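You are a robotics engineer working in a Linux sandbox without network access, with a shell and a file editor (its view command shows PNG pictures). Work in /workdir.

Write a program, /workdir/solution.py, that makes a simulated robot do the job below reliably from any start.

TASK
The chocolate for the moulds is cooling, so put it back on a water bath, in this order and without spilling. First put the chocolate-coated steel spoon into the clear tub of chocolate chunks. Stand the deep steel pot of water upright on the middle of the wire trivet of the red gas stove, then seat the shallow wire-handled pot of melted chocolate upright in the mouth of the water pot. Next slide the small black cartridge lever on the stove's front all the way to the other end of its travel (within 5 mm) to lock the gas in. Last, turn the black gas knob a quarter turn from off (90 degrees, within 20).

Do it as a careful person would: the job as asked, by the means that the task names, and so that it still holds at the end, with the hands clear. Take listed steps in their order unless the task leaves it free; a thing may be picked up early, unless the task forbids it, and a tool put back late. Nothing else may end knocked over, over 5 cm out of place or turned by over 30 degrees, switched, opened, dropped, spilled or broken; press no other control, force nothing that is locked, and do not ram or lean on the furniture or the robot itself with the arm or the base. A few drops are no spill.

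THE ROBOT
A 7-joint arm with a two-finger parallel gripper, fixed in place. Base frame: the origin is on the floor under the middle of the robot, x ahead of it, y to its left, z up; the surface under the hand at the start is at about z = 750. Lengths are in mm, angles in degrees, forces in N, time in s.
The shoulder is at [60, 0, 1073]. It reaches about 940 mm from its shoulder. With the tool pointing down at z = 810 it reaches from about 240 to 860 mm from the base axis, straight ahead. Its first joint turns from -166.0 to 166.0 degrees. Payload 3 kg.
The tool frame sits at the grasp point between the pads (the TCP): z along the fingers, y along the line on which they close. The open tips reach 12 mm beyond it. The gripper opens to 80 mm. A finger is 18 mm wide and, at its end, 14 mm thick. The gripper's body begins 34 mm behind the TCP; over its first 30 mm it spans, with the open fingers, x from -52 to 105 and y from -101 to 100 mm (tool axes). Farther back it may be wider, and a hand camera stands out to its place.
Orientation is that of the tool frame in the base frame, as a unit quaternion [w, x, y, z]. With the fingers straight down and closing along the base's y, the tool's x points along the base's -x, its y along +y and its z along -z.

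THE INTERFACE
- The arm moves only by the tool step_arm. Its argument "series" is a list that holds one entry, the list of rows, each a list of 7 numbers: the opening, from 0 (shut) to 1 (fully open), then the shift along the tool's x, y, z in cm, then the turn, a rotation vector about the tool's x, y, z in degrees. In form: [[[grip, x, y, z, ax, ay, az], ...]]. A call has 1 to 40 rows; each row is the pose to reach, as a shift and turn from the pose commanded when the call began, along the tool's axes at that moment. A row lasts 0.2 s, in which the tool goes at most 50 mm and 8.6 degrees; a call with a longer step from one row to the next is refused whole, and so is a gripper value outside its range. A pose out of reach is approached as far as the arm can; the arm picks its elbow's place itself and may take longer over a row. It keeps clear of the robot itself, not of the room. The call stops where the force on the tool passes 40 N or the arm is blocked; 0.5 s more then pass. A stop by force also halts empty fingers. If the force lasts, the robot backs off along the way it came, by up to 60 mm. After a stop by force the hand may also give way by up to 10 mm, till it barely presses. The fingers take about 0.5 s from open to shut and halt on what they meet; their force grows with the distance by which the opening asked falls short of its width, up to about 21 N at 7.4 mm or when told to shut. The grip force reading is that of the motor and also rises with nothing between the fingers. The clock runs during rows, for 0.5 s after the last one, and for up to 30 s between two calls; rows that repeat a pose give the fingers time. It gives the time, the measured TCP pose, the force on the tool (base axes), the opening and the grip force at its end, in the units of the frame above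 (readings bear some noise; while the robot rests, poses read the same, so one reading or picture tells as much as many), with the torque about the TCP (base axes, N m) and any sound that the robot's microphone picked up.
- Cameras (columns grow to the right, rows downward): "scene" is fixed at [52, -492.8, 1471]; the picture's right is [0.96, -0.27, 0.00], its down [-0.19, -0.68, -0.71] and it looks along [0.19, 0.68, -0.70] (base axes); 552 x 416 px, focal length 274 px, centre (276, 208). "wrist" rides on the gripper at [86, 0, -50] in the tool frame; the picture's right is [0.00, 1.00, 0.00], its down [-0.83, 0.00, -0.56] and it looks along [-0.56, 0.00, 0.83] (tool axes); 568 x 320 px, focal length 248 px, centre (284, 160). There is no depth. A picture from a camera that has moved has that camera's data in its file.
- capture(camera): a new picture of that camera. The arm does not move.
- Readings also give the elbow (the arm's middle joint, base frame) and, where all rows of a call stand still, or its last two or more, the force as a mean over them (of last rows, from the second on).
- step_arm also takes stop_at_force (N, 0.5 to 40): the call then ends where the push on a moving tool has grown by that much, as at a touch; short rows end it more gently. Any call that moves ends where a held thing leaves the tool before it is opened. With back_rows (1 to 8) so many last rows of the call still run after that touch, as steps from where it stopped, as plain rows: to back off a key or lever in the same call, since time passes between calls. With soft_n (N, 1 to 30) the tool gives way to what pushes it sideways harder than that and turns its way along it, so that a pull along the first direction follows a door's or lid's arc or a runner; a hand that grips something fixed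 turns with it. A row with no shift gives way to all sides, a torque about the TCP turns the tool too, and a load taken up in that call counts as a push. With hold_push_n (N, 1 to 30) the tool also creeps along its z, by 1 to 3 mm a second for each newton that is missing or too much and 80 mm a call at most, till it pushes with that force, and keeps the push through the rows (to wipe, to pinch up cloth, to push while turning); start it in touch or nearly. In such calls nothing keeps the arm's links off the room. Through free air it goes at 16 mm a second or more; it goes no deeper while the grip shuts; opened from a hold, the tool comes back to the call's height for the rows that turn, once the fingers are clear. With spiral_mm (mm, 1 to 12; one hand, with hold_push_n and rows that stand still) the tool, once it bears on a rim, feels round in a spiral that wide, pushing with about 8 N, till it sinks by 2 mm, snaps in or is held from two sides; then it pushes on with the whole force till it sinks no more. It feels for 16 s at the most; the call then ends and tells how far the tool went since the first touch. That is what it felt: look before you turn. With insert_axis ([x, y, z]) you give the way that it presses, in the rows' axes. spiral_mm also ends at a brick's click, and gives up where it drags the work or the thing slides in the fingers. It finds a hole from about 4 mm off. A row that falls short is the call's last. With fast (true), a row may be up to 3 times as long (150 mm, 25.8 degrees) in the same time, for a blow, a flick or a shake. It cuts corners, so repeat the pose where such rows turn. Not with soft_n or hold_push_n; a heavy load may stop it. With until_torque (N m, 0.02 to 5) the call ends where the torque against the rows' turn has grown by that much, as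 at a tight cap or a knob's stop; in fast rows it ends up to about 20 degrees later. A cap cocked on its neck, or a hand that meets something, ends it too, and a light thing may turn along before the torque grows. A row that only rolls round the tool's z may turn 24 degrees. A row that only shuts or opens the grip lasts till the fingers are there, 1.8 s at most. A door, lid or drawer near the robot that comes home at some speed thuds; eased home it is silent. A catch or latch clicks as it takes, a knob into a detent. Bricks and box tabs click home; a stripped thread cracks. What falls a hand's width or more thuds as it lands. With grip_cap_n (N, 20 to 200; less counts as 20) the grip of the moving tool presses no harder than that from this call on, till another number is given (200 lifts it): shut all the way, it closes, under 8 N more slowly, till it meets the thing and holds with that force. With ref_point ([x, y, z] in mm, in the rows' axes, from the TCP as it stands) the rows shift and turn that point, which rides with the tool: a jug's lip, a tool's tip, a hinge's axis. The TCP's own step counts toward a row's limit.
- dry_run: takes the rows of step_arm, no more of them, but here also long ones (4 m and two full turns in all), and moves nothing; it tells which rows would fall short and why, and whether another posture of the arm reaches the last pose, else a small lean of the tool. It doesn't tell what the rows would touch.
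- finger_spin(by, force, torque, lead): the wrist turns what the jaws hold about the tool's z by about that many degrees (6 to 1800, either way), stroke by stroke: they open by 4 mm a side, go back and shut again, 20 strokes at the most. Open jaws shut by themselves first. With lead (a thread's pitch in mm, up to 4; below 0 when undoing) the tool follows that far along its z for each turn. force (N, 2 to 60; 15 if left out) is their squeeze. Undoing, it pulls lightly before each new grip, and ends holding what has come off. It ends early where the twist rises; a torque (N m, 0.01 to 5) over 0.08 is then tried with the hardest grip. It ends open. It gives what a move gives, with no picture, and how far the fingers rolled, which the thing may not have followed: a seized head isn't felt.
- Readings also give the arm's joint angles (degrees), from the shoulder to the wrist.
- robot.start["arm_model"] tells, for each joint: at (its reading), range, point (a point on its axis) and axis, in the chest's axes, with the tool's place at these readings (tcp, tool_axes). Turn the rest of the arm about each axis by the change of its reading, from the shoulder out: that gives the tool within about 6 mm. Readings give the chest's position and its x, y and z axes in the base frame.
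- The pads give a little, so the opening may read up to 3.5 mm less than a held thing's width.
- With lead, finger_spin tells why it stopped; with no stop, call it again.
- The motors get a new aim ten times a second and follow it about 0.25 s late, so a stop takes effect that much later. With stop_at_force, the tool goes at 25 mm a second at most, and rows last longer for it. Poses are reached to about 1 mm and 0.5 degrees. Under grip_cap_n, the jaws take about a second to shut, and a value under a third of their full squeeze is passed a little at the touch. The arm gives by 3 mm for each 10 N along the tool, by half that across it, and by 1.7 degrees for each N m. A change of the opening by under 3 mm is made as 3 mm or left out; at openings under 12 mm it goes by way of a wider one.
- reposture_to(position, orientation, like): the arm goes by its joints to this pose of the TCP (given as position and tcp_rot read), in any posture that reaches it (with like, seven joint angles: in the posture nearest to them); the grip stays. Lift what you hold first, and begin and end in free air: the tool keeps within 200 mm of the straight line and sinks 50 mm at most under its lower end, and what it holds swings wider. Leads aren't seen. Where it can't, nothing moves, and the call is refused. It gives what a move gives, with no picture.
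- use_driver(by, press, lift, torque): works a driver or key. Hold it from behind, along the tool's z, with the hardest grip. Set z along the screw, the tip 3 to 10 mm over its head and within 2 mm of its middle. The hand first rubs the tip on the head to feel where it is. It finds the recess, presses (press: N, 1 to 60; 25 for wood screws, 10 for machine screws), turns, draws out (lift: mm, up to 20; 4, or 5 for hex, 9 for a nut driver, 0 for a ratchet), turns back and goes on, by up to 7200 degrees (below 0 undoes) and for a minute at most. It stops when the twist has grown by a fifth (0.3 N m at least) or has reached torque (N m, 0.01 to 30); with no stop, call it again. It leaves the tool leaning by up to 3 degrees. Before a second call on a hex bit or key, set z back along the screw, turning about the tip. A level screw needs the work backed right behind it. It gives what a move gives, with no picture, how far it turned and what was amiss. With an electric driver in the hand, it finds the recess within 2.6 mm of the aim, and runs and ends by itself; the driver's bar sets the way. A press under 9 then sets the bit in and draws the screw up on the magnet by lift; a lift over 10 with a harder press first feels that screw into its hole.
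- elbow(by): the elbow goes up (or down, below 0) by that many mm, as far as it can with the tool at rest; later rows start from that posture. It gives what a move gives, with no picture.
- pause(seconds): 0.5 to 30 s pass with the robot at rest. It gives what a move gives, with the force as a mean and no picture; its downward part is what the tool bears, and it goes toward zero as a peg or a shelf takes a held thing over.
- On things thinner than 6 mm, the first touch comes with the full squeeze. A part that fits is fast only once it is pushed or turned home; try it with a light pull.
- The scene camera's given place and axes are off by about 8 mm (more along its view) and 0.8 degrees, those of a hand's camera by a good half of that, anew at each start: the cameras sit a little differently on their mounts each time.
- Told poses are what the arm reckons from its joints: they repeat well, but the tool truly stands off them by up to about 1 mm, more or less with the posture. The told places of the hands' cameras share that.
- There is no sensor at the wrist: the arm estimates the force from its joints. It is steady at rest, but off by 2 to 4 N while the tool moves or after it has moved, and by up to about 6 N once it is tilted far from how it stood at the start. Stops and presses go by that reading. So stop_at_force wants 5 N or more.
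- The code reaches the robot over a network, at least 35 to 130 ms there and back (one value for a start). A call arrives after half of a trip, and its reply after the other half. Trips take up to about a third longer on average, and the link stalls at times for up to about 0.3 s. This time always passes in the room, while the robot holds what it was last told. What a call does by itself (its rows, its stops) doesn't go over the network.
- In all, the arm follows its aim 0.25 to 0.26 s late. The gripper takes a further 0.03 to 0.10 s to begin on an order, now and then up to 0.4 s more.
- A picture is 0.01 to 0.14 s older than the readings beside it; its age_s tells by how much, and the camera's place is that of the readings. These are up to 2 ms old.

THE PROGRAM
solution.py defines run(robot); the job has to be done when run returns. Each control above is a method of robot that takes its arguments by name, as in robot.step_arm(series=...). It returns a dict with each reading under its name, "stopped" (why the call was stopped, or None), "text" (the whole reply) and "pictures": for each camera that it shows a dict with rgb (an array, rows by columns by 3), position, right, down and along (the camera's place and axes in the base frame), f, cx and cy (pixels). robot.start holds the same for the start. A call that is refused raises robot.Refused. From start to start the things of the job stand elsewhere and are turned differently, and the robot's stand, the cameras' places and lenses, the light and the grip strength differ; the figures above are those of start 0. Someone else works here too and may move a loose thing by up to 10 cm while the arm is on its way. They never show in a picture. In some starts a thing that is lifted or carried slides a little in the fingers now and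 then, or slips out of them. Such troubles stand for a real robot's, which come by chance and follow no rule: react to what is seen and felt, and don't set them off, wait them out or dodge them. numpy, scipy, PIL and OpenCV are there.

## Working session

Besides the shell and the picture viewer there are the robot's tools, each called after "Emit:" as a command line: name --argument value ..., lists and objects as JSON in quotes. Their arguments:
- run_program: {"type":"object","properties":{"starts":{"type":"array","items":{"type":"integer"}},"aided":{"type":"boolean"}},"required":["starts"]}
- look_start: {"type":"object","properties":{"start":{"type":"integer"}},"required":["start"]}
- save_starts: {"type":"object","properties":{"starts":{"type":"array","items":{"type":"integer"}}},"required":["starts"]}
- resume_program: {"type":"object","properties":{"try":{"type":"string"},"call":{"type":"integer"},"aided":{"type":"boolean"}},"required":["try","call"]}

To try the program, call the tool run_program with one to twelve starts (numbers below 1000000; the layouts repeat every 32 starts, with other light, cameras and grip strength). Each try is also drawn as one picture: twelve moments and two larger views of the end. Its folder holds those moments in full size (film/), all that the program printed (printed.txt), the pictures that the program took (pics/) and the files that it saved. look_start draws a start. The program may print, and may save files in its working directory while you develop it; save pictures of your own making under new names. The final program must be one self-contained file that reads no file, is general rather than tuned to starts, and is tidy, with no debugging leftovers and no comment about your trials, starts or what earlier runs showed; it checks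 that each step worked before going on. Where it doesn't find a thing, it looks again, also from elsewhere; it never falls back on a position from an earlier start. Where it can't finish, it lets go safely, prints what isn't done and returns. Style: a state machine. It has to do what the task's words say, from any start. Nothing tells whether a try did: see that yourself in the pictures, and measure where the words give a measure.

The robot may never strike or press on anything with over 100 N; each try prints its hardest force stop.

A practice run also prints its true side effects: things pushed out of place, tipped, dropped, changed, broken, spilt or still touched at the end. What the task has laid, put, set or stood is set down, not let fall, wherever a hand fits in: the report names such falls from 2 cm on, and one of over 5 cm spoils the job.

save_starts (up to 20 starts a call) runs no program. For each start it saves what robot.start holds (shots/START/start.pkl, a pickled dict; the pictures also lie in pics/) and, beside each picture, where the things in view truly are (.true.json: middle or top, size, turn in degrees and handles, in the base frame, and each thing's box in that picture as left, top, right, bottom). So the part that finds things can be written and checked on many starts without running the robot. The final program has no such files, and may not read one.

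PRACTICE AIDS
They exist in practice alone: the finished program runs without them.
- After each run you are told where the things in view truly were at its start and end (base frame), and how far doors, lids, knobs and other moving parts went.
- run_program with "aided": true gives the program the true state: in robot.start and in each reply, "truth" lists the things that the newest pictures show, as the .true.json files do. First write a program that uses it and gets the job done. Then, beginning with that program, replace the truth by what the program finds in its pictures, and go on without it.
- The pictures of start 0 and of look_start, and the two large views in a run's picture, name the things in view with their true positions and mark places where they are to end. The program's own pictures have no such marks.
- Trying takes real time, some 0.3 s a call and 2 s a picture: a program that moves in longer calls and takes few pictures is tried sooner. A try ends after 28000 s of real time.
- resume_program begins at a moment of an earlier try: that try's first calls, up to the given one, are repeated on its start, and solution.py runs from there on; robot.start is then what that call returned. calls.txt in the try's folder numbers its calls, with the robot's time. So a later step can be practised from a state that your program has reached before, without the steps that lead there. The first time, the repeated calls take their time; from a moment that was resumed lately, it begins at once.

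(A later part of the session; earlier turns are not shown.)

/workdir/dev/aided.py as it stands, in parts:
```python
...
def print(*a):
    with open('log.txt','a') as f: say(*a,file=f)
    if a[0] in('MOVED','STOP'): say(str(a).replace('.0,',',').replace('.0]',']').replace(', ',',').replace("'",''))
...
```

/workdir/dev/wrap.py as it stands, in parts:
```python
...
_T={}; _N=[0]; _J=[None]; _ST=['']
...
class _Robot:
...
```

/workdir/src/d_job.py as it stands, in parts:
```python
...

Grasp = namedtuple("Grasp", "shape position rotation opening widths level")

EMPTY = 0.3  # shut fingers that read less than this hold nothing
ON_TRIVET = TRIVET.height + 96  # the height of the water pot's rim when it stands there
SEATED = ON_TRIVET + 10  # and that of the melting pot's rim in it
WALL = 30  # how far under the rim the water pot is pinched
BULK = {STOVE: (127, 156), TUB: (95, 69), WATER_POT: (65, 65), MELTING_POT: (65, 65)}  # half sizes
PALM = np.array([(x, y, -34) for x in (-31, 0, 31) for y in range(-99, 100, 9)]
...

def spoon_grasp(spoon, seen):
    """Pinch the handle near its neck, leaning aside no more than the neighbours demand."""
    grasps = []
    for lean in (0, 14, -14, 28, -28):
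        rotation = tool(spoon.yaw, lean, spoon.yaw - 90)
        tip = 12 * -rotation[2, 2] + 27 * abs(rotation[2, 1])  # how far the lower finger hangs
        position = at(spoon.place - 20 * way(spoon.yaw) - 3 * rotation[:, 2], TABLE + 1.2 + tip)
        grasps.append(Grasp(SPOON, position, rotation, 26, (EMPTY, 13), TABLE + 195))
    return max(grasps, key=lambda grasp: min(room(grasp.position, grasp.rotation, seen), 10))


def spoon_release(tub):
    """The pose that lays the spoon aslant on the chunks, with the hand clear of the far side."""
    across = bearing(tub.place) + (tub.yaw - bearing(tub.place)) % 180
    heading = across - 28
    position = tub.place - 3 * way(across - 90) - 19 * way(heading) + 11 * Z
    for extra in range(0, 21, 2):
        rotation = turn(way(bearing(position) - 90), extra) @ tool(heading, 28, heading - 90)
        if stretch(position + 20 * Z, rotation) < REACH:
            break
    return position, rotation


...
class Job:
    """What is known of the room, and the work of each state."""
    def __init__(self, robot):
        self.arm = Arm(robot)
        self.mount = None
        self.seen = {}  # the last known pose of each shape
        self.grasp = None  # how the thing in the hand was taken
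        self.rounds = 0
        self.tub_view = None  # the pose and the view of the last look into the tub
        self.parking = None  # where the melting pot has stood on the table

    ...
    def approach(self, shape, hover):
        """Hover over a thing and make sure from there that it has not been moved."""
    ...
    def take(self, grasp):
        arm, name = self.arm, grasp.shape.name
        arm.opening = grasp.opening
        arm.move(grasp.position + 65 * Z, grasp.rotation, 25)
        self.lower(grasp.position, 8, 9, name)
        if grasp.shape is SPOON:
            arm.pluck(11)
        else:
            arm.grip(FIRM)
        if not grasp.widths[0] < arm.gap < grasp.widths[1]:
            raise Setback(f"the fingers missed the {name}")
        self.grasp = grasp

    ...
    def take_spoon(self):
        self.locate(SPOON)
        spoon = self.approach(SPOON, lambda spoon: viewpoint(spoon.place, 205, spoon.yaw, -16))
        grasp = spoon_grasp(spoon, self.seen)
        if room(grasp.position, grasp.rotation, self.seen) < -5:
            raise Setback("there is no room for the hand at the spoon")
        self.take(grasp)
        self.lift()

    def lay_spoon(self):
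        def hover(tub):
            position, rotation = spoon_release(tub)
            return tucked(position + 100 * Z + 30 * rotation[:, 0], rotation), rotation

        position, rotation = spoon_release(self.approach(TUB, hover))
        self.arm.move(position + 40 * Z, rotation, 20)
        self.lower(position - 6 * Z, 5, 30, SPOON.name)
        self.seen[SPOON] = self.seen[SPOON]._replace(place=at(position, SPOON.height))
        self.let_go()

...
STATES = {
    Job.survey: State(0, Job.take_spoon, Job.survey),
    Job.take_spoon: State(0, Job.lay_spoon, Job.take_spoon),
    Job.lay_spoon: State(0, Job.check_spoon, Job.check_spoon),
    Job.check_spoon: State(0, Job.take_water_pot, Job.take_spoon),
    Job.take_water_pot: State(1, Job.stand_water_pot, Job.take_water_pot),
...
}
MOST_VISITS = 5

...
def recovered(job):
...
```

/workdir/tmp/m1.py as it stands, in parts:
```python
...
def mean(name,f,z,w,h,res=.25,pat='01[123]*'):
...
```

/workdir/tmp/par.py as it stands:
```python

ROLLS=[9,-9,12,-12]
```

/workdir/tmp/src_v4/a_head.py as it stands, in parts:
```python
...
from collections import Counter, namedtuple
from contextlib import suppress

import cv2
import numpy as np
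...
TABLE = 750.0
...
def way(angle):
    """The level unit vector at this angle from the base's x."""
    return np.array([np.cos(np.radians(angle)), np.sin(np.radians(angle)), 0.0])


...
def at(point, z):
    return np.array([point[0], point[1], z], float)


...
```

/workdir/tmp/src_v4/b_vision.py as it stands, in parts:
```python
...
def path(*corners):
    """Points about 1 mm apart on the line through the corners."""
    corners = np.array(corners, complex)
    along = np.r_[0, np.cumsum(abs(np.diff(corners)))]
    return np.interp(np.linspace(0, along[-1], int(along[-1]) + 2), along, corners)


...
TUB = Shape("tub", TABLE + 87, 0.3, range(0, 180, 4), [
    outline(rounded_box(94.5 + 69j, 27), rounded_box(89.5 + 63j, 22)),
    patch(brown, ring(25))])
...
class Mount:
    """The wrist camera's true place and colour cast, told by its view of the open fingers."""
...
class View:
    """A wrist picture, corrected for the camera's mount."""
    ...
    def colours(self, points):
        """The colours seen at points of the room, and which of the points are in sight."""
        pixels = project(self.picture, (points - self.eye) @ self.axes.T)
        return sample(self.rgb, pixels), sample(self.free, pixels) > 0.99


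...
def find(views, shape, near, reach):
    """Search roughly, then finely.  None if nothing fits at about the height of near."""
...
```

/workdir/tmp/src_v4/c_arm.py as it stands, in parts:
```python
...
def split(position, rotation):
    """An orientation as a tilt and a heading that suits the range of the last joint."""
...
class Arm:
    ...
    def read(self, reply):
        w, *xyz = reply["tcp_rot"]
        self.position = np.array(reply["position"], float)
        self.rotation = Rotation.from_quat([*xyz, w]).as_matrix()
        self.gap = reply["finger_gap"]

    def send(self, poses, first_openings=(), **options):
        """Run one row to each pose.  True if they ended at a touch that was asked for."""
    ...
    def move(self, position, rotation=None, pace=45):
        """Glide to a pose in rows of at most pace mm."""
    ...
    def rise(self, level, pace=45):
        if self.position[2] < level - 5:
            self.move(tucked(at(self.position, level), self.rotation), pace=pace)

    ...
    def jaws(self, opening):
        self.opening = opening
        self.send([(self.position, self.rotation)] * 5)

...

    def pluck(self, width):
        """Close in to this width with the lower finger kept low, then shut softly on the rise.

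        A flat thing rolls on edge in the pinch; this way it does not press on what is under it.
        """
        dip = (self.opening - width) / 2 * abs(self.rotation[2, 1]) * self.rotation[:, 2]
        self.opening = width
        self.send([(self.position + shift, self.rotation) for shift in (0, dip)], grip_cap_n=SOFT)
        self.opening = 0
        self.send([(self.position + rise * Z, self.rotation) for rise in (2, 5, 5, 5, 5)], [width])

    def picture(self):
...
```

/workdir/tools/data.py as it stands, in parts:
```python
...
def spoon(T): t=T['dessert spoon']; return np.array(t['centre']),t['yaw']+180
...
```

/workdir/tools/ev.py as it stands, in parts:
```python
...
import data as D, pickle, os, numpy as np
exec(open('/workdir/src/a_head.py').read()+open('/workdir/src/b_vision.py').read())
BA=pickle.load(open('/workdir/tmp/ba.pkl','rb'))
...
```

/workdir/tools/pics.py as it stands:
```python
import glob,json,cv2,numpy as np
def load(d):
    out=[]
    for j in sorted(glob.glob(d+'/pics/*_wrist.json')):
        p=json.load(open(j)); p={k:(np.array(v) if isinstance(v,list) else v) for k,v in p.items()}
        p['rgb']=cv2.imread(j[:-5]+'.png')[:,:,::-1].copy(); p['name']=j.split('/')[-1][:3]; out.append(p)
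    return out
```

Emit:
resume_program --try "062_start9959" --call 41 --aided true

```text
start 9959: the program ran to its end; ended at 139 s after 34 calls; force stops 0; side effects: none; picture: runs/063_start9959/film.png
truly, at the start (base frame, mm): dessert spoon middle [678.0, 49.0, 764.0], turned -89.0 degrees; chocolate chunk tub middle [894.0, 295.0, 794.0], turned -85.0 degrees; steel water pot middle [323.0, -195.0, 797.0], turned 176.0 degrees; stove trivet top [856.0, -49.0, 865.0], turned -90.0 degrees; melting pot middle [639.0, 342.0, 784.0], turned -100.0 degrees; water bath top [324.0, -176.0, 790.0], turned -162.0 degrees; cartridge lever middle [719.0, -213.0, 818.0], slid to 0.0 (shut 0.0, open 34.0); gas knob middle [719.0, -157.0, 798.0], turned to 0.0 degrees (shut 0.0, open 170.0); chopping board middle [658.0, -125.0, 754.0], turned -93.0 degrees
truly, at the end (base frame, mm): dessert spoon middle [694.0, 17.0, 761.0], turned -106.0 degrees; chocolate chunk tub middle [894.0, 295.0, 794.0], turned -85.0 degrees; steel water pot middle [323.0, -195.0, 797.0], turned 176.0 degrees; stove trivet top [856.0, -49.0, 865.0], turned -90.0 degrees; melting pot middle [639.0, 342.0, 784.0], turned -100.0 degrees; water bath top [324.0, -176.0, 790.0], turned -162.0 degrees; gas knob middle [719.0, -157.0, 798.0], turned to 0.0 degrees (shut 0.0, open 170.0); chopping board middle [659.0, -125.0, 754.0], turned -94.0 degrees; portable gas stove middle [860.0, -78.0, 806.0], turned -91.0 degrees; wire trivet middle [862.0, -41.0, 853.0], turned -90.0 degrees; cartridge cover middle [867.0, -210.0, 832.0], turned to -0.0 degrees (shut 0.0, open 100.0); long chocolate shard middle [914.0, 277.0, 822.0], turned -82.0 degrees; foil wrapper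 middle [718.0, -377.0, 751.0], its own corners [[669.0, -369.0, 751.0], [697.0, -422.0, 751.0], [767.0, -385.0, 750.0], [739.0, -332.0, 751.0]], 100% lying open; foil wrapper middle [724.0, -385.0, 751.0], its own corners [[674.0, -383.0, 751.0], [708.0, -432.0, 751.0], [774.0, -388.0, 751.0], [740.0, -338.0, 751.0]], 100% lying open; dark chocolate pack middle [1012.0, 236.0, 826.0], turned -91.0 degrees; label sheet middle [753.0, -416.0, 750.0], its own corners [[551.0, -272.0, 750.0], [557.0, -569.0, 751.0], [955.0, -560.0, 750.0], [949.0, -264.0, 750.0]], 100% lying open
truly, parts that move: cartridge lever slides from 0 (shut) to 34 (open) mm: 0 at the start, 0 to 0 on the way, 0 at the end; gas knob turns from 0 (shut) to 170 (open) degrees: 0 at the start, 0 to 0 on the way, 0 at the end; cartridge cover turns from 0 (shut) to 100 (open) degrees: -0 at the start, -0 to -0 on the way, -0 at the end
the fingers missed the spoon
```

```bash
cd /workdir && awk '/^truth/{f=1} f' runs/063_start9959/log.txt | cut -c1-330; ls runs/063_start9959 runs/063_start9959/pics | head -60 | tr '\n' ' '; cat runs/063_start9959/calls.txt | tail -12
```

```text
truth {'name': 'dessert spoon','centre': [690,17,761],'size': [175,37,16],'yaw': -108,'tilt': 6,'foot_top_z': [747,776]}
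== take_spoon
  step 2  t 116.3 [824.6,240.1,1014.8] f [-0.1,1.1,-1.2] gap 80.1 0.1 knob 0.0 q [10,48,12,57,-6,66,-22]  
  step 16  t 120.1 [675.6,16.8,1014.9] f [0.3,1,-1] gap 80.1 0.1 knob 0.0 q [-1,24,1,92,5,79,19]  
  step 3  t 121.3 [675,17.1,931.8] f [-1.5,2,2.2] gap 80.1 0.0 knob 0.0 q [-1,29,1,97,5,69,18]  
  pic 10
  step 11  t 124.2 [675.1,10.8,931.3] f [-2.4,1.3,0.2] gap 80.1 0.0 knob 0.0 q [-2,29,5,97,-8,70,-16]  
  pic 11
    match spoon 2 reach 130 [686,14,766] 72.0 0.41
    match spoon 2 reach 8 [686,14,766] 72.0 0.41
  step 12  t 127.7 [688.2,18.4,888.5] f [0.7,-0.1,0.8] gap 80.1 0.1 knob 0.0 q [-3,30,9,103,-23,56,-52]  
  pic 12
    match spoon 1 reach 45 [688,12,766] 72.0 0.47
    room -36.8
    room -12.886
    room -55.059
    room 4.293
    room -54.841
    room 4.293
  step 12  t 130.9 [680.4,-6.3,840.1] f [1.7,1.2,3.1] gap 26.0 0.0 knob 0.0 q [8,30,-15,124,-52,0,-23]  
  step 22 8 t 136.1 [680.5,-7.3,780.7] f [-1.6,0.9,2] gap 26.0 0.0 knob 0.0 q [17,41,-24,120,-53,-8,-16] stopped in row 22: the force on the tool changed by as much as was ask 
  step 2  t 137.4 [681.9,-6.7,779.9] f [-2.7,1.2,5.6] gap 10.8 0.0 knob 0.0 q [17,41,-24,119,-53,-8,-16]  
  step 5  t 139.0 [681.8,-7.7,782.7] f [0.1,1.4,-0.5] gap 0.0 13.4 knob 0.0 q [16,40,-24,120,-53,-8,-16]  
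SETBACK the fingers missed the spoon
truth {'name': 'dessert spoon','centre': [694,17,761],'size': [175,37,16],'yaw': -106,'tilt': 3,'foot_top_z': [749,774]}
runs/063_start9959: calls.txt film film.png log.txt pics printed.txt solution.py v_01_survey.pkl v_02_survey.pkl v_03_survey.pkl v_04_survey.pkl v_05_survey.pkl v_06_survey.pkl v_07_survey.pkl v_08_survey.pkl v_09_survey.pkl v_10_take_spoon.pkl v_11_take_spoon.pkl v_12_take_spoon.pkl  runs/063_start9959/pics: 056_wrist.json 056_wrist.png 059_wrist.json 059_wrist.png 061_wrist.json 061_wrist.png 063_wrist.json 063_wrist.png 066_wrist.json 066_wrist.png 070_wrist.json 070_wrist.png 072_wrist.json 072_wrist.png 077_wrist.json 077_wrist.png 080_wrist.json 080_wrist.png 085_wrist.json 085_wrist.png 087_wrist.json 087_wrist.png 090_wrist.json 090_wrist.png 64 116.3 s step_arm
65 120.1 s step_arm
66 121.3 s step_arm
67 121.4 s capture
68 124.2 s step_arm
69 124.3 s capture
70 127.7 s step_arm
71 127.8 s capture
72 130.9 s step_arm
73 136.1 s step_arm
74 137.4 s step_arm
75 139.0 s step_arm
```

```bash
cd /workdir && cat > tmp/prof.py <<'EOF'
import sys,pickle,glob; sys.path[:0]=['.','tools','tmp']
import numpy as np, solution_v4 as S, pics
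def prof(P,mount,place,yaw):
    V=[S.View(p,80,mount) for p in P]; u,v=S.way(yaw),S.way(yaw+90); out=[]
    for s in range(-70,31,10):
        rays=[]
        for view in V:
            lat=np.arange(-10,10.01,.25); g=place+ (s+np.arange(-3,4))[:,None,None]*u+lat[None,:,None]*v
            c,_=view.colours(g); c=np.log(c.mean(0)+20); bg=(c[:6].mean(0)+c[-6:].mean(0))/2
            ch=lambda x: np.stack([x[...,0]-x[...,2],x[...,0]-x[...,1]],-1)
            d=np.linalg.norm(ch(c)-ch(bg),axis=1); w=np.clip(d-.35*d.max(),0,.3*d.max()); m=(w*lat).sum()/w.sum()
            e=view.eye-place; rays.append((m,(e@v-m)/e[2]))
        r=np.array(rays); A=np.c_[np.ones(len(r)),-r[:,1]]; x=np.linalg.lstsq(A,r[:,0],rcond=None)[0]
        out.append((s,round(place[2]+x[1],1)))
    print(out)
for d in ('runs/062_start9959','runs/062_start9858','runs/062_start10161'):
    P=pics.load(d); m=S.Mount(P[1:6]); Q=P[10:13]; V=[S.View(p,80,m) for p in Q]
    f=S.find(V,S.SPOON,S.at(Q[2]['position']+[0,60,0],766),130); print(d,f); prof(Q,m,f.place,f.yaw)
    if d.endswith('9959'):
        for Q in (P[13:17],P[23:26]):
            V=[S.View(p,80,m) for p in Q]; f=S.find(V,S.SPOON,S.at([690,15],766),130); print(f); prof(Q,m,f.place,f.yaw)
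EOF
python3 tmp/prof.py 2>&1 | sed 's/np.float64//g'
```

```text
runs/062_start9959 Found(place=array([676.9,  47.7, 766. ]), yaw=92.0, score=np.float32(0.3307898))
[(-70, (769.6)), (-60, (758.9)), (-50, (762.1)), (-40, (767.9)), (-30, (766.8)), (-20, (767.2)), (-10, (767.9)), (0, (768.5)), (10, (767.6)), (20, (764.9)), (30, (763.7))]
Found(place=array([686.,  13., 766.]), yaw=72.0, score=np.float32(0.3948753))
[(-70, (755.1)), (-60, (759.1)), (-50, (764.6)), (-40, (770.0)), (-30, (759.0)), (-20, (766.7)), (-10, (764.0)), (0, (762.8)), (10, (762.3)), (20, (761.3)), (30, (758.6))]
Found(place=array([696.,  11., 766.]), yaw=78.5, score=np.float32(0.42639154))
[(-70, (757.8)), (-60, (760.5)), (-50, (760.5)), (-40, (772.7)), (-30, (762.6)), (-20, (761.0)), (-10, (765.0)), (0, (764.8)), (10, (766.2)), (20, (764.1)), (30, (760.7))]
runs/062_start9858 Found(place=array([628.3,  95.4, 766. ]), yaw=92.0, score=np.float32(0.3552159))
[(-70, (762.1)), (-60, (762.4)), (-50, (763.9)), (-40, (770.6)), (-30, (770.3)), (-20, (769.1)), (-10, (770.1)), (0, (769.6)), (10, (769.7)), (20, (768.7)), (30, (766.7))]
runs/062_start10161 Found(place=array([ 6.30e+02, -3.00e-01,  7.66e+02]), yaw=92.0, score=np.float32(0.3243858))
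[(-70, (771.9)), (-60, (765.5)), (-50, (774.3)), (-40, (776.3)), (-30, (776.0)), (-20, (774.8)), (-10, (775.0)), (0, (775.0)), (10, (775.1)), (20, (771.6)), (30, (771.4))]
```

```bash
cd /workdir && python3 - <<'EOF'
def sub(p,pairs):
    s=open(p).read()
    for a,b in pairs:
        assert s.count(a)==1,a
        s=s.replace(a,b)
    open(p,'w').write(s)
sub('src/a_head.py',[("from contextlib import suppress\n","from contextlib import suppress\nfrom itertools import cycle\n")])
sub('src/c_arm.py',[
('''    def pluck(self, width):
        """Close in to this width with the lower finger kept low, then shut softly on the rise.

        A flat thing rolls on edge in the pinch; this way it does not press on what is under it.
        """
''','''    def pluck(self, width, rise):
        """Close in to this width with the lower finger kept low, then shut softly on the rise."""
'''),
('''        self.send([(self.position + rise * Z, self.rotation) for rise in (2, 5, 5, 5, 5)], [width])
''','''        rows = [(self.position + share * rise * Z, self.rotation) for share in (0.4, 1, 1, 1, 1)]
        self.send(rows, [width])
''')])
sub('src/d_job.py',[
('''Grasp = namedtuple("Grasp", "shape position rotation opening widths level")
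''','''Grasp = namedtuple("Grasp", "shape position rotation opening widths level")
Pinch = namedtuple("Pinch", "along rise")  # where on the spoon, and how the shutting hand rises

# The spoon rolls on edge in the fingers, so the first pinch rises to spare what is under it.
# The others keep low, for a spoon that lies flat or has something beside its handle.
PINCHES = (Pinch(-20, 5), Pinch(0, -2), Pinch(-20, -2), Pinch(10, -2))
'''),
('''def spoon_grasp(spoon, seen):
    """Pinch the handle near its neck, leaning aside no more than the neighbours demand."""
''','''def spoon_grasp(spoon, along, seen):
    """Pinch the handle near its neck, leaning aside no more than the neighbours demand."""
'''),
('''        position = at(spoon.place - 20 * way(spoon.yaw) - 3 * rotation[:, 2], TABLE + 1.2 + tip)
''','''        position = at(spoon.place + along * way(spoon.yaw) - 3 * rotation[:, 2], TABLE + 1.2 + tip)
'''),
("def spoon_release(tub):","def spoon_release(tub, along):"),
("- 19 * way(heading) + 11 * Z","+ (along + 1) * way(heading) + 11 * Z"),
('''        self.rounds = 0
''','''        self.pinches, self.pinch = cycle(PINCHES), None
        self.rounds = 0
'''),
("arm.pluck(11)","arm.pluck(11, self.pinch.rise)"),
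('''        grasp = spoon_grasp(spoon, self.seen)
''','''        self.pinch = next(self.pinches)
        grasp = spoon_grasp(spoon, self.pinch.along, self.seen)
'''),
("position, rotation = spoon_release(tub)\n","position, rotation = spoon_release(tub, self.pinch.along)\n"),
("spoon_release(self.approach(TUB, hover))","spoon_release(self.approach(TUB, hover), self.pinch.along)"),
("MOST_VISITS = 5","MOST_VISITS = 7"),
])
EOF
cat > dev/e21.py <<'EOF'

def run(robot):
    job=Job(_Robot(robot)); _J[0]=job; S={f.__name__:f for f in STATES}
    S['survey'](job)
    for _ in range(SKIP): next(job.pinches)
    state=S['take_spoon']
    for _ in range(8):
        if state.__name__=='take_water_pot': break
        try: state(job); state=STATES[state].on_success
        except Setback as e:
            print(state.__name__,job.pinch,e); recovered(job); state=STATES[state].on_setback
    print(job.pinch,_T['dessert spoon'])
EOF
echo -e "\nSKIP=1" > tmp/par.py; ./mk.sh src/*.py dev/wrap.py tmp/par.py dev/e21.py; awk 'length>100{print FILENAME": "FNR": "length}' src/*.py
```

```text
(no output)
```

Emit:
resume_program --try "062_start9959" --call 41 --aided true

```text
start 9959: the program ran to its end; ended at 164 s after 45 calls; force stops 0; side effects: none; picture: runs/064_start9959/film.png
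truly, at the start (base frame, mm): dessert spoon middle [678.0, 49.0, 764.0], turned -89.0 degrees; chocolate chunk tub middle [894.0, 295.0, 794.0], turned -85.0 degrees; steel water pot middle [323.0, -195.0, 797.0], turned 176.0 degrees; stove trivet top [856.0, -49.0, 865.0], turned -90.0 degrees; melting pot middle [639.0, 342.0, 784.0], turned -100.0 degrees; water bath top [324.0, -176.0, 790.0], turned -162.0 degrees; cartridge lever middle [719.0, -213.0, 818.0], slid to 0.0 (shut 0.0, open 34.0); gas knob middle [719.0, -157.0, 798.0], turned to 0.0 degrees (shut 0.0, open 170.0); chopping board middle [658.0, -125.0, 754.0], turned -93.0 degrees
truly, at the end (base frame, mm): dessert spoon middle [901.0, 301.0, 837.0], turned -105.0 degrees; chocolate chunk tub middle [895.0, 295.0, 794.0], turned -85.0 degrees; steel water pot middle [323.0, -195.0, 797.0], turned 176.0 degrees; stove trivet top [856.0, -49.0, 865.0], turned -90.0 degrees; melting pot middle [639.0, 342.0, 784.0], turned -100.0 degrees; water bath top [324.0, -176.0, 790.0], turned -162.0 degrees; gas knob middle [719.0, -157.0, 798.0], turned to 0.0 degrees (shut 0.0, open 170.0); pointed chocolate chunk middle [851.0, 307.0, 834.0], turned -85.0 degrees; chocolate slab middle [864.0, 302.0, 816.0], turned -85.0 degrees; long chocolate shard middle [915.0, 276.0, 822.0], turned -82.0 degrees; chocolate chip middle [893.0, 304.0, 813.0], turned 160.0 degrees; chocolate chip middle [897.0, 318.0, 813.0], turned 110.0 degrees; chocolate slab middle [871.0, 294.0, 791.0], turned -85.0 degrees; chocolate chip middle [897.0, 318.0, 807.0], turned -40.0 degrees; chocolate chip middle [901.0, 332.0, 813.0], turned 60.0 degrees; chocolate wedge middle [886.0, 345.0, 815.0], turned -85.0 degrees
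truly, parts that move: cartridge lever slides from 0 (shut) to 34 (open) mm: 0 at the start, 0 to 0 on the way, 0 at the end; gas knob turns from 0 (shut) to 170 (open) degrees: 0 at the start, 0 to 0 on the way, 0 at the end; cartridge cover turns from 0 (shut) to 100 (open) degrees: -0 at the start, -0 to -0 on the way, -0 at the end
Pinch(along=0, rise=-2) {'name': 'dessert spoon', 'centre': [901.0, 301.0, 837.0], 'size': [175.0, 37.0, 16.0], 'yaw': -105.0, 'tilt': 15, 'foot_top_z': [816.0, 858.0]}
```

```bash
cd /workdir && awk '/== take_spoon/{f=1} f' runs/064_start9959/log.txt | grep -v "room\|pic " | tail -22 | sed 's/knob [0-9.None]* q \[[^]]*\]//; s/the force on the tool changed.*ask//' | cut -c1-170; python3 - <<'EOF'
import sys,glob; sys.path[:0]=['.','tools']
import pics,numpy as np,cv2
P=pics.load('runs/064_start9959'); ims=[]
for p in P[-2:]:
    im=p['rgb'][::-1,::-1,::-1][20:300,104:464]; im=cv2.resize(im,None,fx=1.6,fy=1.6,interpolation=cv2.INTER_CUBIC); ims.append(im)
cv2.imwrite('tmp/m.png',np.hstack(ims))
EOF
```

```text
  step 11  t 125.4 [675.7,10.7,932.2] f [-0.8,2.3,0.3] gap 80.1 0.0   
    match spoon 2 reach 130 [686,14,766] 72.0 0.40
    match spoon 2 reach 8 [686,14,766] 72.5 0.40
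  step 12  t 128.9 [686.4,18.2,888.6] f [-0.5,2.3,1.1] gap 80.1 0.1   
    match spoon 1 reach 45 [688,12,766] 72.0 0.48
  step 12  t 132.1 [686.9,11.9,839.6] f [1.2,-0.6,1.7] gap 26.0 0.0   
  step 22 8 t 137.1 [687.2,13,774.5] f [-0.3,0.2,2.3] gap 26.0 0.0   
  step 2  t 138.4 [687.9,12.4,772.5] f [-1.7,0.4,3.5] gap 11.0 0.1   
  step 5  t 140.5 [689.7,12.4,773.9] f [2.1,0.3,9.3] gap 2.9 20.5   
  step 8  t 142.7 [688.7,12.7,799.9] f [0.7,-2.5,1.5] gap 2.2 18.2   ([691,17,788],-109,65)
  step 2  t 143.7 [690,12.2,803.3] f [1.2,-0.9,2.2] gap 2.2 18.7   ([692,17,792],-108,65)
  step 13  t 146.9 [689.6,12.7,944.9] f [1,0.5,0.8] gap 2.2 18.7   ([692,17,933],-108,65)
== lay_spoon
  step 23  t 152.0 [878.7,268.3,941.8] f [-0.1,-0.5,2.4] gap 2.2 17.9   ([885,274,933],-114,52)
    match tub 1 reach 45 [893,295,837] 95.5 0.52
  step 5  t 153.8 [890,295.7,887.8] f [-0.4,1.1,3.7] gap 2.2 18.8   ([896,301,879],-114,52)
  step 16 5 t 157.1 [889.7,296.2,859.2] f [-0.2,0.2,2.9] gap 2.2 18.5  stopped in row 13:  ([896,302,850],-114,52)
  step 5  t 158.8 [889.9,296.1,859.5] f [-0.2,0.3,3.1] gap 14.3 0.1   ([901,301,837],-105,16)
  step 9  t 161.2 [890.5,295.7,924] f [2.2,2,-0.5] gap 14.3 0.0   
== check_spoon
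  step 11  t 164.0 [827.7,240.3,981.3] f [0.1,0.7,0.8] gap 80.1 0.1   
    change 0.137
```

View /workdir/tmp/m.png

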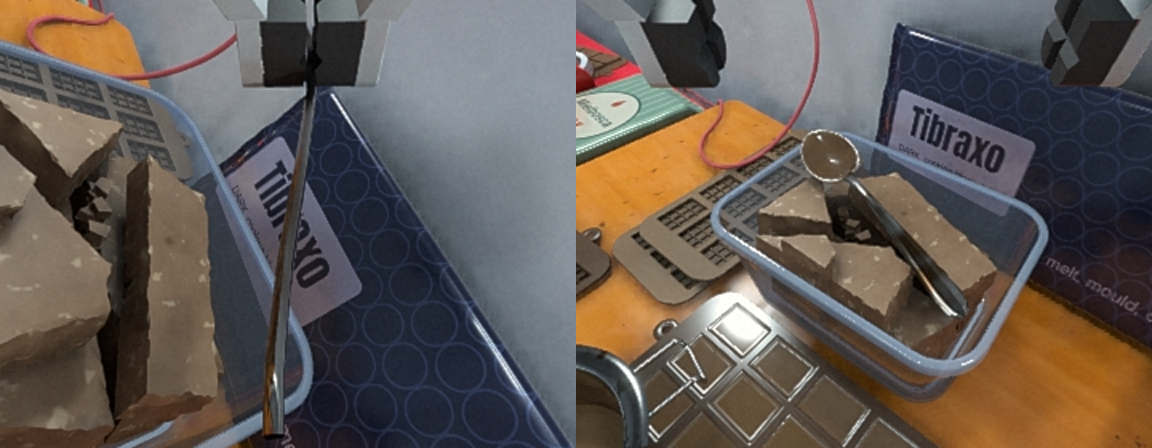

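```bash
cd /workdir && python3 - <<'EOF'
p='src/d_job.py'; s=open(p).read()
a="+ (along + 1) * way(heading)"; assert s.count(a)==1
open(p,'w').write(s.replace(a,"+ (0.7 * along - 5) * way(heading)"))
EOF
cat > dev/e22.py <<'EOF'

def run(robot):
    job=Job(_Robot(robot)); _J[0]=job; S={f.__name__:f for f in STATES}; arm=job.arm; out=open('trials.txt','w')
    def sp(): t=_T['dessert spoon']; return [round(x) for x in t['centre']],t['yaw'],t['tilt']
    def say(*a): print(*a,file=out,flush=True)
    S['survey'](job)
    def get():
        for _ in range(5):
            try: S['take_spoon'](job); say('  got',tuple(job.pinch),arm.gap,sp()); return True
            except Setback as e: say('  ',job.pinch and tuple(job.pinch),e,sp()); recovered(job)
    if not get(): return
    for k in range(DROPS):
        arm.move(at(job.grasp.position,job.grasp.position[2]+(70,35,110)[k%3]),pace=20)
        arm.jaws(6); arm.jaws(0); say('dropped',arm.gap,sp()); recovered(job)
        job.pinches=cycle(PINCHES); next(job.pinches)
        if not get(): return
    try: S['lay_spoon'](job); S['check_spoon'](job)
    except Setback as e: say(e)
    say('end',sp(),_T['chocolate chunk tub']['centre'])
EOF
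echo -e "\nDROPS=2" > tmp/par.py; ./mk.sh src/*.py dev/wrap.py tmp/par.py dev/e22.py; awk 'length>100{print FILENAME": "FNR": "length}' src/*.py
```

```text
(no output)
```

Emit:
run_program --starts '[9959,9656,9757,9555]' --aided true

```text
start 9959: the program ran to its end; ended at 222 s after 109 calls; force stops 0; side effects: none; picture: runs/065_start9959/film.png
truly, at the start (base frame, mm): dessert spoon middle [678.0, 49.0, 764.0], turned -89.0 degrees; chocolate chunk tub middle [894.0, 295.0, 794.0], turned -85.0 degrees; steel water pot middle [323.0, -195.0, 797.0], turned 176.0 degrees; stove trivet top [856.0, -49.0, 865.0], turned -90.0 degrees; melting pot middle [639.0, 342.0, 784.0], turned -100.0 degrees; water bath top [324.0, -176.0, 790.0], turned -162.0 degrees; cartridge lever middle [719.0, -213.0, 818.0], slid to 0.0 (shut 0.0, open 34.0); gas knob middle [719.0, -157.0, 798.0], turned to 0.0 degrees (shut 0.0, open 170.0); chopping board middle [658.0, -125.0, 754.0], turned -93.0 degrees
truly, at the end (base frame, mm): dessert spoon middle [893.0, 293.0, 831.0], turned -100.0 degrees; chocolate chunk tub middle [894.0, 295.0, 794.0], turned -85.0 degrees; steel water pot middle [323.0, -195.0, 797.0], turned 176.0 degrees; stove trivet top [856.0, -49.0, 865.0], turned -90.0 degrees; melting pot middle [639.0, 342.0, 784.0], turned -100.0 degrees; water bath top [324.0, -176.0, 790.0], turned -162.0 degrees; gas knob middle [720.0, -157.0, 798.0], turned to 0.0 degrees (shut 0.0, open 170.0); pointed chocolate chunk middle [850.0, 308.0, 834.0], turned -86.0 degrees; chocolate slab middle [863.0, 301.0, 816.0], turned -86.0 degrees; long chocolate shard middle [915.0, 276.0, 822.0], turned -82.0 degrees; chocolate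 chip middle [893.0, 304.0, 813.0], turned 160.0 degrees; chocolate chip middle [896.0, 318.0, 813.0], turned 110.0 degrees; chocolate chip middle [896.0, 318.0, 807.0], turned -40.0 degrees; chocolate slab middle [870.0, 294.0, 791.0], turned -85.0 degrees; chocolate chip middle [900.0, 332.0, 813.0], turned 60.0 degrees; chocolate wedge middle [886.0, 345.0, 815.0], turned -85.0 degrees
truly, parts that move: cartridge lever slides from 0 (shut) to 34 (open) mm: 0 at the start, 0 to 0 on the way, 0 at the end; gas knob turns from 0 (shut) to 170 (open) degrees: 0 at the start, 0 to 0 on the way, 0 at the end; cartridge cover turns from 0 (shut) to 100 (open) degrees: -0 at the start, -0 to -0 on the way, -0 at the end

start 9656: the program ran to its end; ended at 178 s after 89 calls; force stops 0; side effects: something was spilt; picture: runs/065_start9656/film.png
truly, at the start (base frame, mm): dessert spoon middle [628.0, 99.0, 764.0], turned -89.0 degrees; chocolate chunk tub middle [844.0, 346.0, 794.0], turned -84.0 degrees; steel water pot middle [408.0, -195.0, 797.0], turned -107.0 degrees; stove trivet top [806.0, 1.0, 865.0], turned -90.0 degrees; melting pot middle [588.0, 393.0, 784.0], turned -100.0 degrees; cartridge lever middle [669.0, -163.0, 818.0], slid to 0.0 (shut 0.0, open 34.0); gas knob middle [669.0, -107.0, 798.0], turned to 0.0 degrees (shut 0.0, open 170.0); chopping board middle [608.0, -75.0, 754.0], turned -93.0 degrees; wire trivet middle [812.0, 9.0, 853.0], turned -90.0 degrees; cartridge cover middle [817.0, -160.0, 832.0], turned to -0.0 degrees (shut 0.0, open 100.0); portable gas stove middle [810.0, -27.0, 806.0], turned -91.0 degrees; gas cartridge middle [824.0, -150.0, 802.0], turned -91.0 degrees; foil wrapper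 middle [668.0, -327.0, 751.0], its own corners [[619.0, -319.0, 751.0], [647.0, -372.0, 751.0], [717.0, -335.0, 750.0], [689.0, -282.0, 751.0]], 100% lying open; foil wrapper middle [671.0, -333.0, 751.0], its own corners [[621.0, -337.0, 751.0], [661.0, -382.0, 751.0], [721.0, -329.0, 751.0], [681.0, -284.0, 751.0]], 100% lying open; foil wrapper middle [674.0, -335.0, 751.0], its own corners [[624.0, -333.0, 751.0], [658.0, -382.0, 751.0], [724.0, -337.0, 751.0], [690.0, -288.0, 751.0]], 100% lying open
truly, at the end (base frame, mm): dessert spoon middle [839.0, 343.0, 825.0], turned -98.0 degrees; chocolate chunk tub middle [844.0, 346.0, 794.0], turned -85.0 degrees; steel water pot middle [408.0, -195.0, 797.0], turned -107.0 degrees; stove trivet top [806.0, 1.0, 865.0], turned -90.0 degrees; melting pot middle [588.0, 393.0, 784.0], turned -100.0 degrees; gas knob middle [669.0, -107.0, 798.0], turned to 0.0 degrees (shut 0.0, open 170.0); pointed chocolate chunk middle [797.0, 359.0, 834.0], turned -84.0 degrees; chocolate slab middle [809.0, 354.0, 816.0], turned -84.0 degrees; long chocolate shard middle [865.0, 327.0, 822.0], turned -82.0 degrees; chocolate chip middle [842.0, 354.0, 813.0], turned 160.0 degrees; chocolate chip middle [842.0, 354.0, 807.0], turned 10.0 degrees; chocolate chip middle [846.0, 368.0, 813.0], turned 110.0 degrees; chocolate chip middle [846.0, 368.0, 807.0], turned -40.0 degrees; chocolate chip middle [850.0, 382.0, 813.0], turned 60.0 degrees; chocolate slab middle [820.0, 344.0, 791.0], turned -85.0 degrees; chocolate wedge middle [835.0, 395.0, 815.0], turned -84.0 degrees
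truly, parts that move: cartridge lever slides from 0 (shut) to 34 (open) mm: 0 at the start, 0 to 0 on the way, 0 at the end; gas knob turns from 0 (shut) to 170 (open) degrees: 0 at the start, 0 to 0 on the way, 0 at the end; cartridge cover turns from 0 (shut) to 100 (open) degrees: -0 at the start, -0 to -0 on the way, -0 at the end

start 9757: the program ran to its end; ended at 191 s after 91 calls; force stops 0; side effects: none; picture: runs/065_start9757/film.png
truly, at the start (base frame, mm): dessert spoon middle [628.0, -201.0, 764.0], turned -89.0 degrees; chocolate chunk tub middle [844.0, 45.0, 794.0], turned -85.0 degrees; steel water pot middle [331.0, -393.0, 797.0], turned 46.0 degrees; stove trivet top [806.0, -299.0, 865.0], turned -90.0 degrees; melting pot middle [588.0, 92.0, 784.0], turned -100.0 degrees; water bath top [344.0, -406.0, 790.0], turned 68.0 degrees; cartridge lever middle [669.0, -463.0, 818.0], slid to 0.0 (shut 0.0, open 34.0); gas knob middle [669.0, -407.0, 798.0], turned to 0.0 degrees (shut 0.0, open 170.0); filled mould middle [589.0, -75.0, 753.0], turned 2.0 degrees; pointed chocolate chunk middle [801.0, 57.0, 834.0], turned -85.0 degrees; filled mould middle [727.0, 34.0, 753.0], turned 4.0 degrees; chocolate slab middle [814.0, 51.0, 816.0], turned -85.0 degrees; chocolate slab middle [820.0, 44.0, 791.0], turned -85.0 degrees; chocolate wedge middle [835.0, 95.0, 815.0], turned -85.0 degrees; long chocolate shard middle [864.0, 27.0, 822.0], turned -82.0 degrees; chocolate slab middle [848.0, 8.0, 766.0], turned -85.0 degrees
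truly, at the end (base frame, mm): dessert spoon middle [844.0, 54.0, 827.0], turned -113.0 degrees; chocolate chunk tub middle [844.0, 45.0, 794.0], turned -85.0 degrees; steel water pot middle [331.0, -393.0, 797.0], turned 46.0 degrees; stove trivet top [806.0, -299.0, 865.0], turned -90.0 degrees; melting pot middle [588.0, 92.0, 784.0], turned -100.0 degrees; water bath top [344.0, -406.0, 790.0], turned 68.0 degrees; cartridge lever middle [669.0, -463.0, 818.0], slid to 0.0 (shut 0.0, open 34.0); gas knob middle [669.0, -407.0, 798.0], turned to 0.0 degrees (shut 0.0, open 170.0); pointed chocolate chunk middle [798.0, 58.0, 834.0], turned -85.0 degrees; chocolate slab middle [811.0, 53.0, 816.0], turned -85.0 degrees; long chocolate shard middle [865.0, 24.0, 822.0], turned -82.0 degrees; chocolate chip middle [843.0, 54.0, 813.0], turned 160.0 degrees; chocolate chip middle [844.0, 68.0, 813.0], turned 110.0 degrees; chocolate chip middle [842.0, 54.0, 807.0], turned 10.0 degrees; chocolate chip middle [850.0, 82.0, 813.0], turned 60.0 degrees; chocolate chip middle [845.0, 68.0, 807.0], turned -41.0 degrees
truly, parts that move: cartridge lever slides from 0 (shut) to 34 (open) mm: 0 at the start, 0 to 0 on the way, 0 at the end; gas knob turns from 0 (shut) to 170 (open) degrees: 0 at the start, 0 to 0 on the way, 0 at the end; cartridge cover turns from 0 (shut) to 100 (open) degrees: -0 at the start, -0 to -0 on the way, -0 at the end

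start 9555: the program ran to its end; ended at 186 s after 90 calls; force stops 0; side effects: none; picture: runs/065_start9555/film.png
truly, at the start (base frame, mm): dessert spoon middle [628.0, 149.0, 764.0], turned -89.0 degrees; chocolate chunk tub middle [844.0, 395.0, 794.0], turned -85.0 degrees; steel water pot middle [370.0, 142.0, 797.0], turned 31.0 degrees; stove trivet top [806.0, 51.0, 865.0], turned -90.0 degrees; melting pot middle [589.0, 442.0, 784.0], turned -100.0 degrees; water bath top [380.0, 126.0, 790.0], turned 53.0 degrees; cartridge lever middle [669.0, -113.0, 818.0], slid to 0.0 (shut 0.0, open 34.0); gas knob middle [669.0, -57.0, 798.0], turned to 0.0 degrees (shut 0.0, open 170.0); chopping board middle [608.0, -25.0, 754.0], turned -93.0 degrees; wire trivet middle [812.0, 59.0, 853.0], turned -90.0 degrees; cartridge cover middle [817.0, -110.0, 832.0], turned to -0.0 degrees (shut 0.0, open 100.0); foil wrapper middle [668.0, -277.0, 751.0], its own corners [[619.0, -269.0, 751.0], [647.0, -322.0, 751.0], [717.0, -285.0, 750.0], [689.0, -232.0, 751.0]], 100% lying open; foil wrapper middle [671.0, -283.0, 751.0], its own corners [[621.0, -287.0, 751.0], [660.0, -332.0, 751.0], [721.0, -280.0, 751.0], [681.0, -234.0, 751.0]], 100% lying open; foil wrapper middle [674.0, -285.0, 751.0], its own corners [[624.0, -283.0, 751.0], [658.0, -332.0, 751.0], [724.0, -288.0, 751.0], [690.0, -238.0, 751.0]], 100% lying open; portable gas stove middle [811.0, 22.0, 806.0], turned -91.0 degrees
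truly, at the end (base frame, mm): dessert spoon middle [847.0, 394.0, 829.0], turned -102.0 degrees; chocolate chunk tub middle [844.0, 395.0, 794.0], turned -85.0 degrees; steel water pot middle [370.0, 142.0, 797.0], turned 31.0 degrees; stove trivet top [806.0, 51.0, 865.0], turned -90.0 degrees; melting pot middle [589.0, 442.0, 784.0], turned -100.0 degrees; water bath top [380.0, 126.0, 790.0], turned 53.0 degrees; gas knob middle [669.0, -57.0, 798.0], turned to 0.0 degrees (shut 0.0, open 170.0); pointed chocolate chunk middle [800.0, 407.0, 834.0], turned -85.0 degrees; chocolate slab middle [813.0, 402.0, 816.0], turned -85.0 degrees; long chocolate shard middle [865.0, 376.0, 822.0], turned -81.0 degrees; chocolate chip middle [842.0, 404.0, 813.0], turned 160.0 degrees; chocolate chip middle [842.0, 404.0, 807.0], turned 10.0 degrees; chocolate chip middle [846.0, 418.0, 813.0], turned 110.0 degrees; chocolate chip middle [846.0, 418.0, 807.0], turned -40.0 degrees; chocolate slab middle [820.0, 394.0, 791.0], turned -85.0 degrees; chocolate chip middle [850.0, 432.0, 813.0], turned 60.0 degrees
truly, parts that move: cartridge lever slides from 0 (shut) to 34 (open) mm: 0 at the start, 0 to 0 on the way, 0 at the end; gas knob turns from 0 (shut) to 170 (open) degrees: 0 at the start, 0 to 0 on the way, 0 at the end; cartridge cover turns from 0 (shut) to 100 (open) degrees: -0 at the start, -0 to -0 on the way, -0 at the end
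```

```bash
cd /workdir && tail -n 20 runs/065_*/trials.txt
```

```text
==> runs/065_start9555/trials.txt <==
  got (-20, 5) 1.8 ([624, 149, 939], -82.0, 63)
dropped 0.0 ([638, 145, 764], -71.0, 19)
  got (0, -2) 2.6 ([640, 147, 935], -83.0, 67)
dropped 0.0 ([644, 141, 764], -68.0, 12)
  got (0, -2) 2.8 ([642, 139, 936], -64.0, 61)
end ([847, 394, 829], -102.0, 55) [844.0, 395.0, 794.0]

==> runs/065_start9656/trials.txt <==
  got (-20, 5) 1.9 ([625, 98, 936], -78.0, 62)
dropped 0.0 ([604, 95, 764], -83.0, 24)
  got (0, -2) 5.9 ([606, 94, 938], -83.0, 18)
dropped 0.0 ([607, 93, 763], -78.0, 12)
  got (0, -2) 2.6 ([604, 93, 941], -74.0, 61)
end ([839, 343, 825], -98.0, 23) [844.0, 346.0, 794.0]

==> runs/065_start9757/trials.txt <==
  got (-20, 5) 1.8 ([624, -202, 938], -78.0, 62)
dropped 0.0 ([634, -207, 763], -77.0, 10)
  got (0, -2) 2.6 ([633, -206, 939], -74.0, 63)
dropped 0.0 ([644, -205, 763], -67.0, 13)
  got (0, -2) 2.1 ([643, -201, 933], -64.0, 64)
end ([844, 54, 827], -113.0, 53) [844.0, 45.0, 794.0]

==> runs/065_start9959/trials.txt <==
   (-20, 5) a move was stopped: stopped in row 6: the held thing left the tool; the commanded pose is now the measured one ([694, 27, 765], -82.0, 0)
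  got (0, -2) 2.4 ([691, 27, 940], -78.0, 60)
dropped 0.0 ([694, 23, 765], -75.0, 0)
  got (0, -2) 2.4 ([694, 22, 936], -79.0, 65)
dropped 0.0 ([689, 16, 765], -74.0, 0)
  got (0, -2) 2.4 ([687, 14, 940], -70.0, 62)
end ([893, 293, 831], -100.0, 15) [894.0, 295.0, 794.0]
```

```bash
cd /workdir && python3 - <<'EOF'
import sys,glob,pickle; sys.path[:0]=['.','tools']
import numpy as np,cv2
fs=sorted(glob.glob('runs/065_start9656/v_*.pkl')); ims=[]
print([f.split('/')[-1][2:-4] for f in fs[9:]])
for f in [fs[i] for i in (11,12,14,15,17,-1)]:
    d=pickle.load(open(f,'rb')); im=d['pic']['rgb'][::-1,::-1,::-1][0:260,84:484]; im=cv2.resize(im,None,fx=1.15,fy=1.15,interpolation=cv2.INTER_CUBIC); cv2.putText(im,f[-20:-4],(4,16),0,.55,(0,255,255),2); ims.append(im)
cv2.imwrite('tmp/m.png',np.vstack([np.hstack(ims[i:i+3]) for i in (0,3)]))
EOF
grep -h "step 5 \|step 22" runs/065_start9656/log.txt | sed 's/knob [0-9.None]* q \[[^]]*\]//; s/the force on the tool changed.*ask//' | grep -v "gap 80\|gap 20\|gap 6\.\|gap 0.0" | cut -c1-140; grep -l "spil" runs/*/printed.txt runs/*/calls.txt 2>/dev/null | head
```

```text
['10_take_spoon', '11_take_spoon', '12_take_spoon', '13_take_spoon', '14_take_spoon', '15_take_spoon', '16_take_spoon', '17_take_spoon', '18_take_spoon', '19_take_spoon', '20_lay_spoon', '21_check_spoon']
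  step 5  t 3.4 [340,75.5,1149.9] f [0.8,-0.7,-2.9] gap 79.9 0.1   
  step 22 8 t 59.5 [626.9,76.1,774.9] f [1.4,-0.4,-1] gap 25.9 0.1   
  step 5  t 63.0 [628.6,76,777.5] f [0.1,-0.9,-1.3] gap 1.9 22.7   
  step 5  t 72.2 [627.6,76.8,844.4] f [0,-1.2,-1.9] gap 5.5 0.0   ([604,95,764],-83,24)
  step 22  t 98.3 [603.2,97.7,888.8] f [0.6,-2.1,-0.4] gap 79.9 0.2   
  step 22 8 t 106.4 [601.9,94,774.2] f [0.1,0.8,-2.3] gap 25.2 0.1   
  step 5  t 109.3 [603.6,94.2,770.8] f [-1.1,1.5,1.5] gap 5.9 22.7   
  step 5  t 118.9 [602.5,95,809.7] f [2.9,2.1,-2.6] gap 7.8 0.0   ([607,93,763],-78,12)
  step 22 8 t 150.4 [607.3,90,774.6] f [2.1,1.6,-1.8] gap 24.8 0.1   
  step 5  t 154.3 [609.4,90.8,772.4] f [-0.8,2.2,1.5] gap 3.7 21.9   
  step 5  t 173.0 [840,340.2,850.4] f [1.8,0.5,0.8] gap 13.3 0.0   ([839,343,825],-99,25)
```

View /workdir/tmp/m.png

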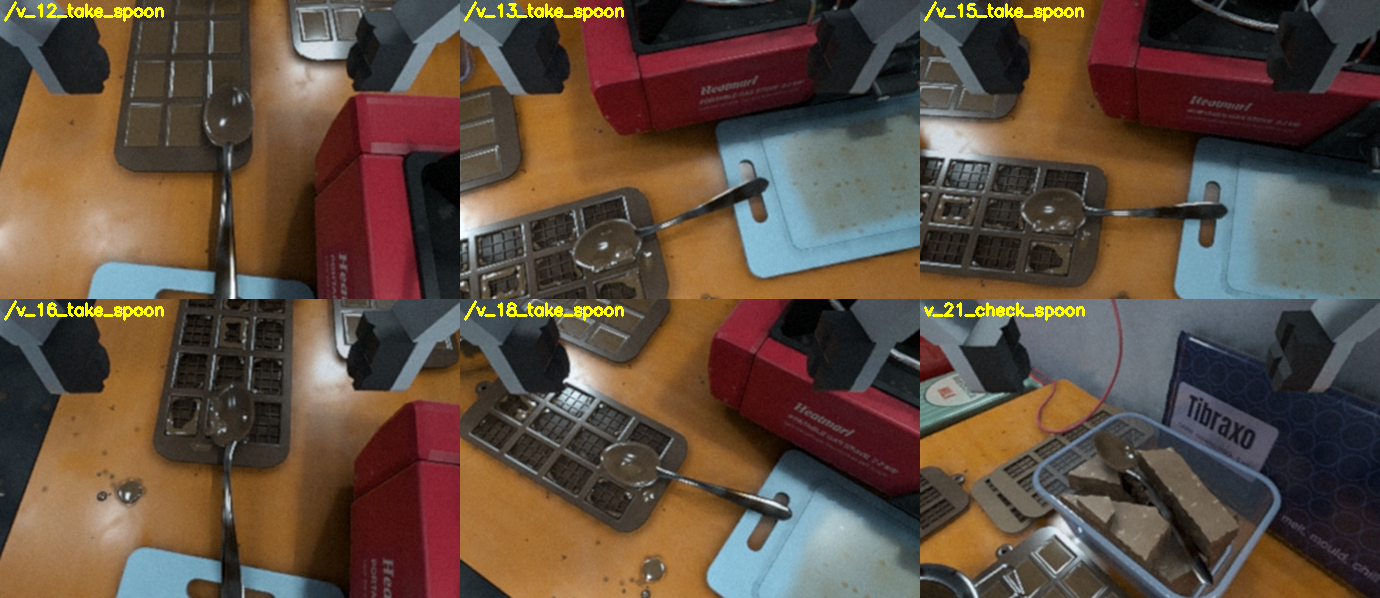

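```bash
cd /workdir && sed -i 's/MOST_VISITS = 7/MOST_VISITS = 6/' src/d_job.py && python3 - <<'EOF'
p='src/d_job.py'; s=open(p).read()
a="""        self.pinches, self.pinch = cycle(PINCHES), None
"""
b="""        self.pinches = cycle(PINCHES)
        self.pinch = None  # the last one tried
"""
assert s.count(a)==1; s=s.replace(a,b)
a="""    position = tub.place - 3 * way(across - 90) + (0.7 * along - 5) * way(heading) + 11 * Z
"""
assert s.count(a)==1
open(p,'w').write(s)
EOF
./mk.sh src/*.py; awk 'length>100{print FILENAME": "FNR": "length}' solution.py; python3 -c "import ast;ast.parse(open('solution.py').read())"; diff tmp/solution_v4.py solution.py; md5sum solution.py; cp solution.py tmp/solution_v5.py; rm -rf tmp/src_v5; cp -r src tmp/src_v5
```

```text
9a10
> from itertools import cycle
510,514c511,512
<     def pluck(self, width):
<         """Close in to this width with the lower finger kept low, then shut softly on the rise.
< 
<         A flat thing rolls on edge in the pinch; this way it does not press on what is under it.
<         """
---
>     def pluck(self, width, rise):
>         """Close in to this width with the lower finger kept low, then shut softly on the rise."""
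519c517,518
<         self.send([(self.position + rise * Z, self.rotation) for rise in (2, 5, 5, 5, 5)], [width])
---
>         rows = [(self.position + share * rise * Z, self.rotation) for share in (0.4, 1, 1, 1, 1)]
>         self.send(rows, [width])
527a527,531
> Pinch = namedtuple("Pinch", "along rise")  # where on the spoon, and how the shutting hand rises
> 
> # The spoon rolls on edge in the fingers, so the first pinch rises to spare what is under it.
> # The others keep low, for a spoon that lies flat or has something beside its handle.
> PINCHES = (Pinch(-20, 5), Pinch(0, -2), Pinch(-20, -2), Pinch(10, -2))
547c551
< def spoon_grasp(spoon, seen):
---
> def spoon_grasp(spoon, along, seen):
553c557
<         position = at(spoon.place - 20 * way(spoon.yaw) - 3 * rotation[:, 2], TABLE + 1.2 + tip)
---
>         position = at(spoon.place + along * way(spoon.yaw) - 3 * rotation[:, 2], TABLE + 1.2 + tip)
558c562
< def spoon_release(tub):
---
> def spoon_release(tub, along):
562c566
<     position = tub.place - 3 * way(across - 90) - 19 * way(heading) + 11 * Z
---
>     position = tub.place - 3 * way(across - 90) + (0.7 * along - 5) * way(heading) + 11 * Z
595a600,601
>         self.pinches = cycle(PINCHES)
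>         self.pinch = None  # the last one tried
683c689
<             arm.pluck(11)
---
>             arm.pluck(11, self.pinch.rise)
767c773,774
<         grasp = spoon_grasp(spoon, self.seen)
---
>         self.pinch = next(self.pinches)
>         grasp = spoon_grasp(spoon, self.pinch.along, self.seen)
775c782
<             position, rotation = spoon_release(tub)
---
>             position, rotation = spoon_release(tub, self.pinch.along)
778c785
<         position, rotation = spoon_release(self.approach(TUB, hover))
---
>         position, rotation = spoon_release(self.approach(TUB, hover), self.pinch.along)
934c941
< MOST_VISITS = 5
---
> MOST_VISITS = 6
ea93c5d0eb7e10e8a77e3e874b071cee  solution.py
```

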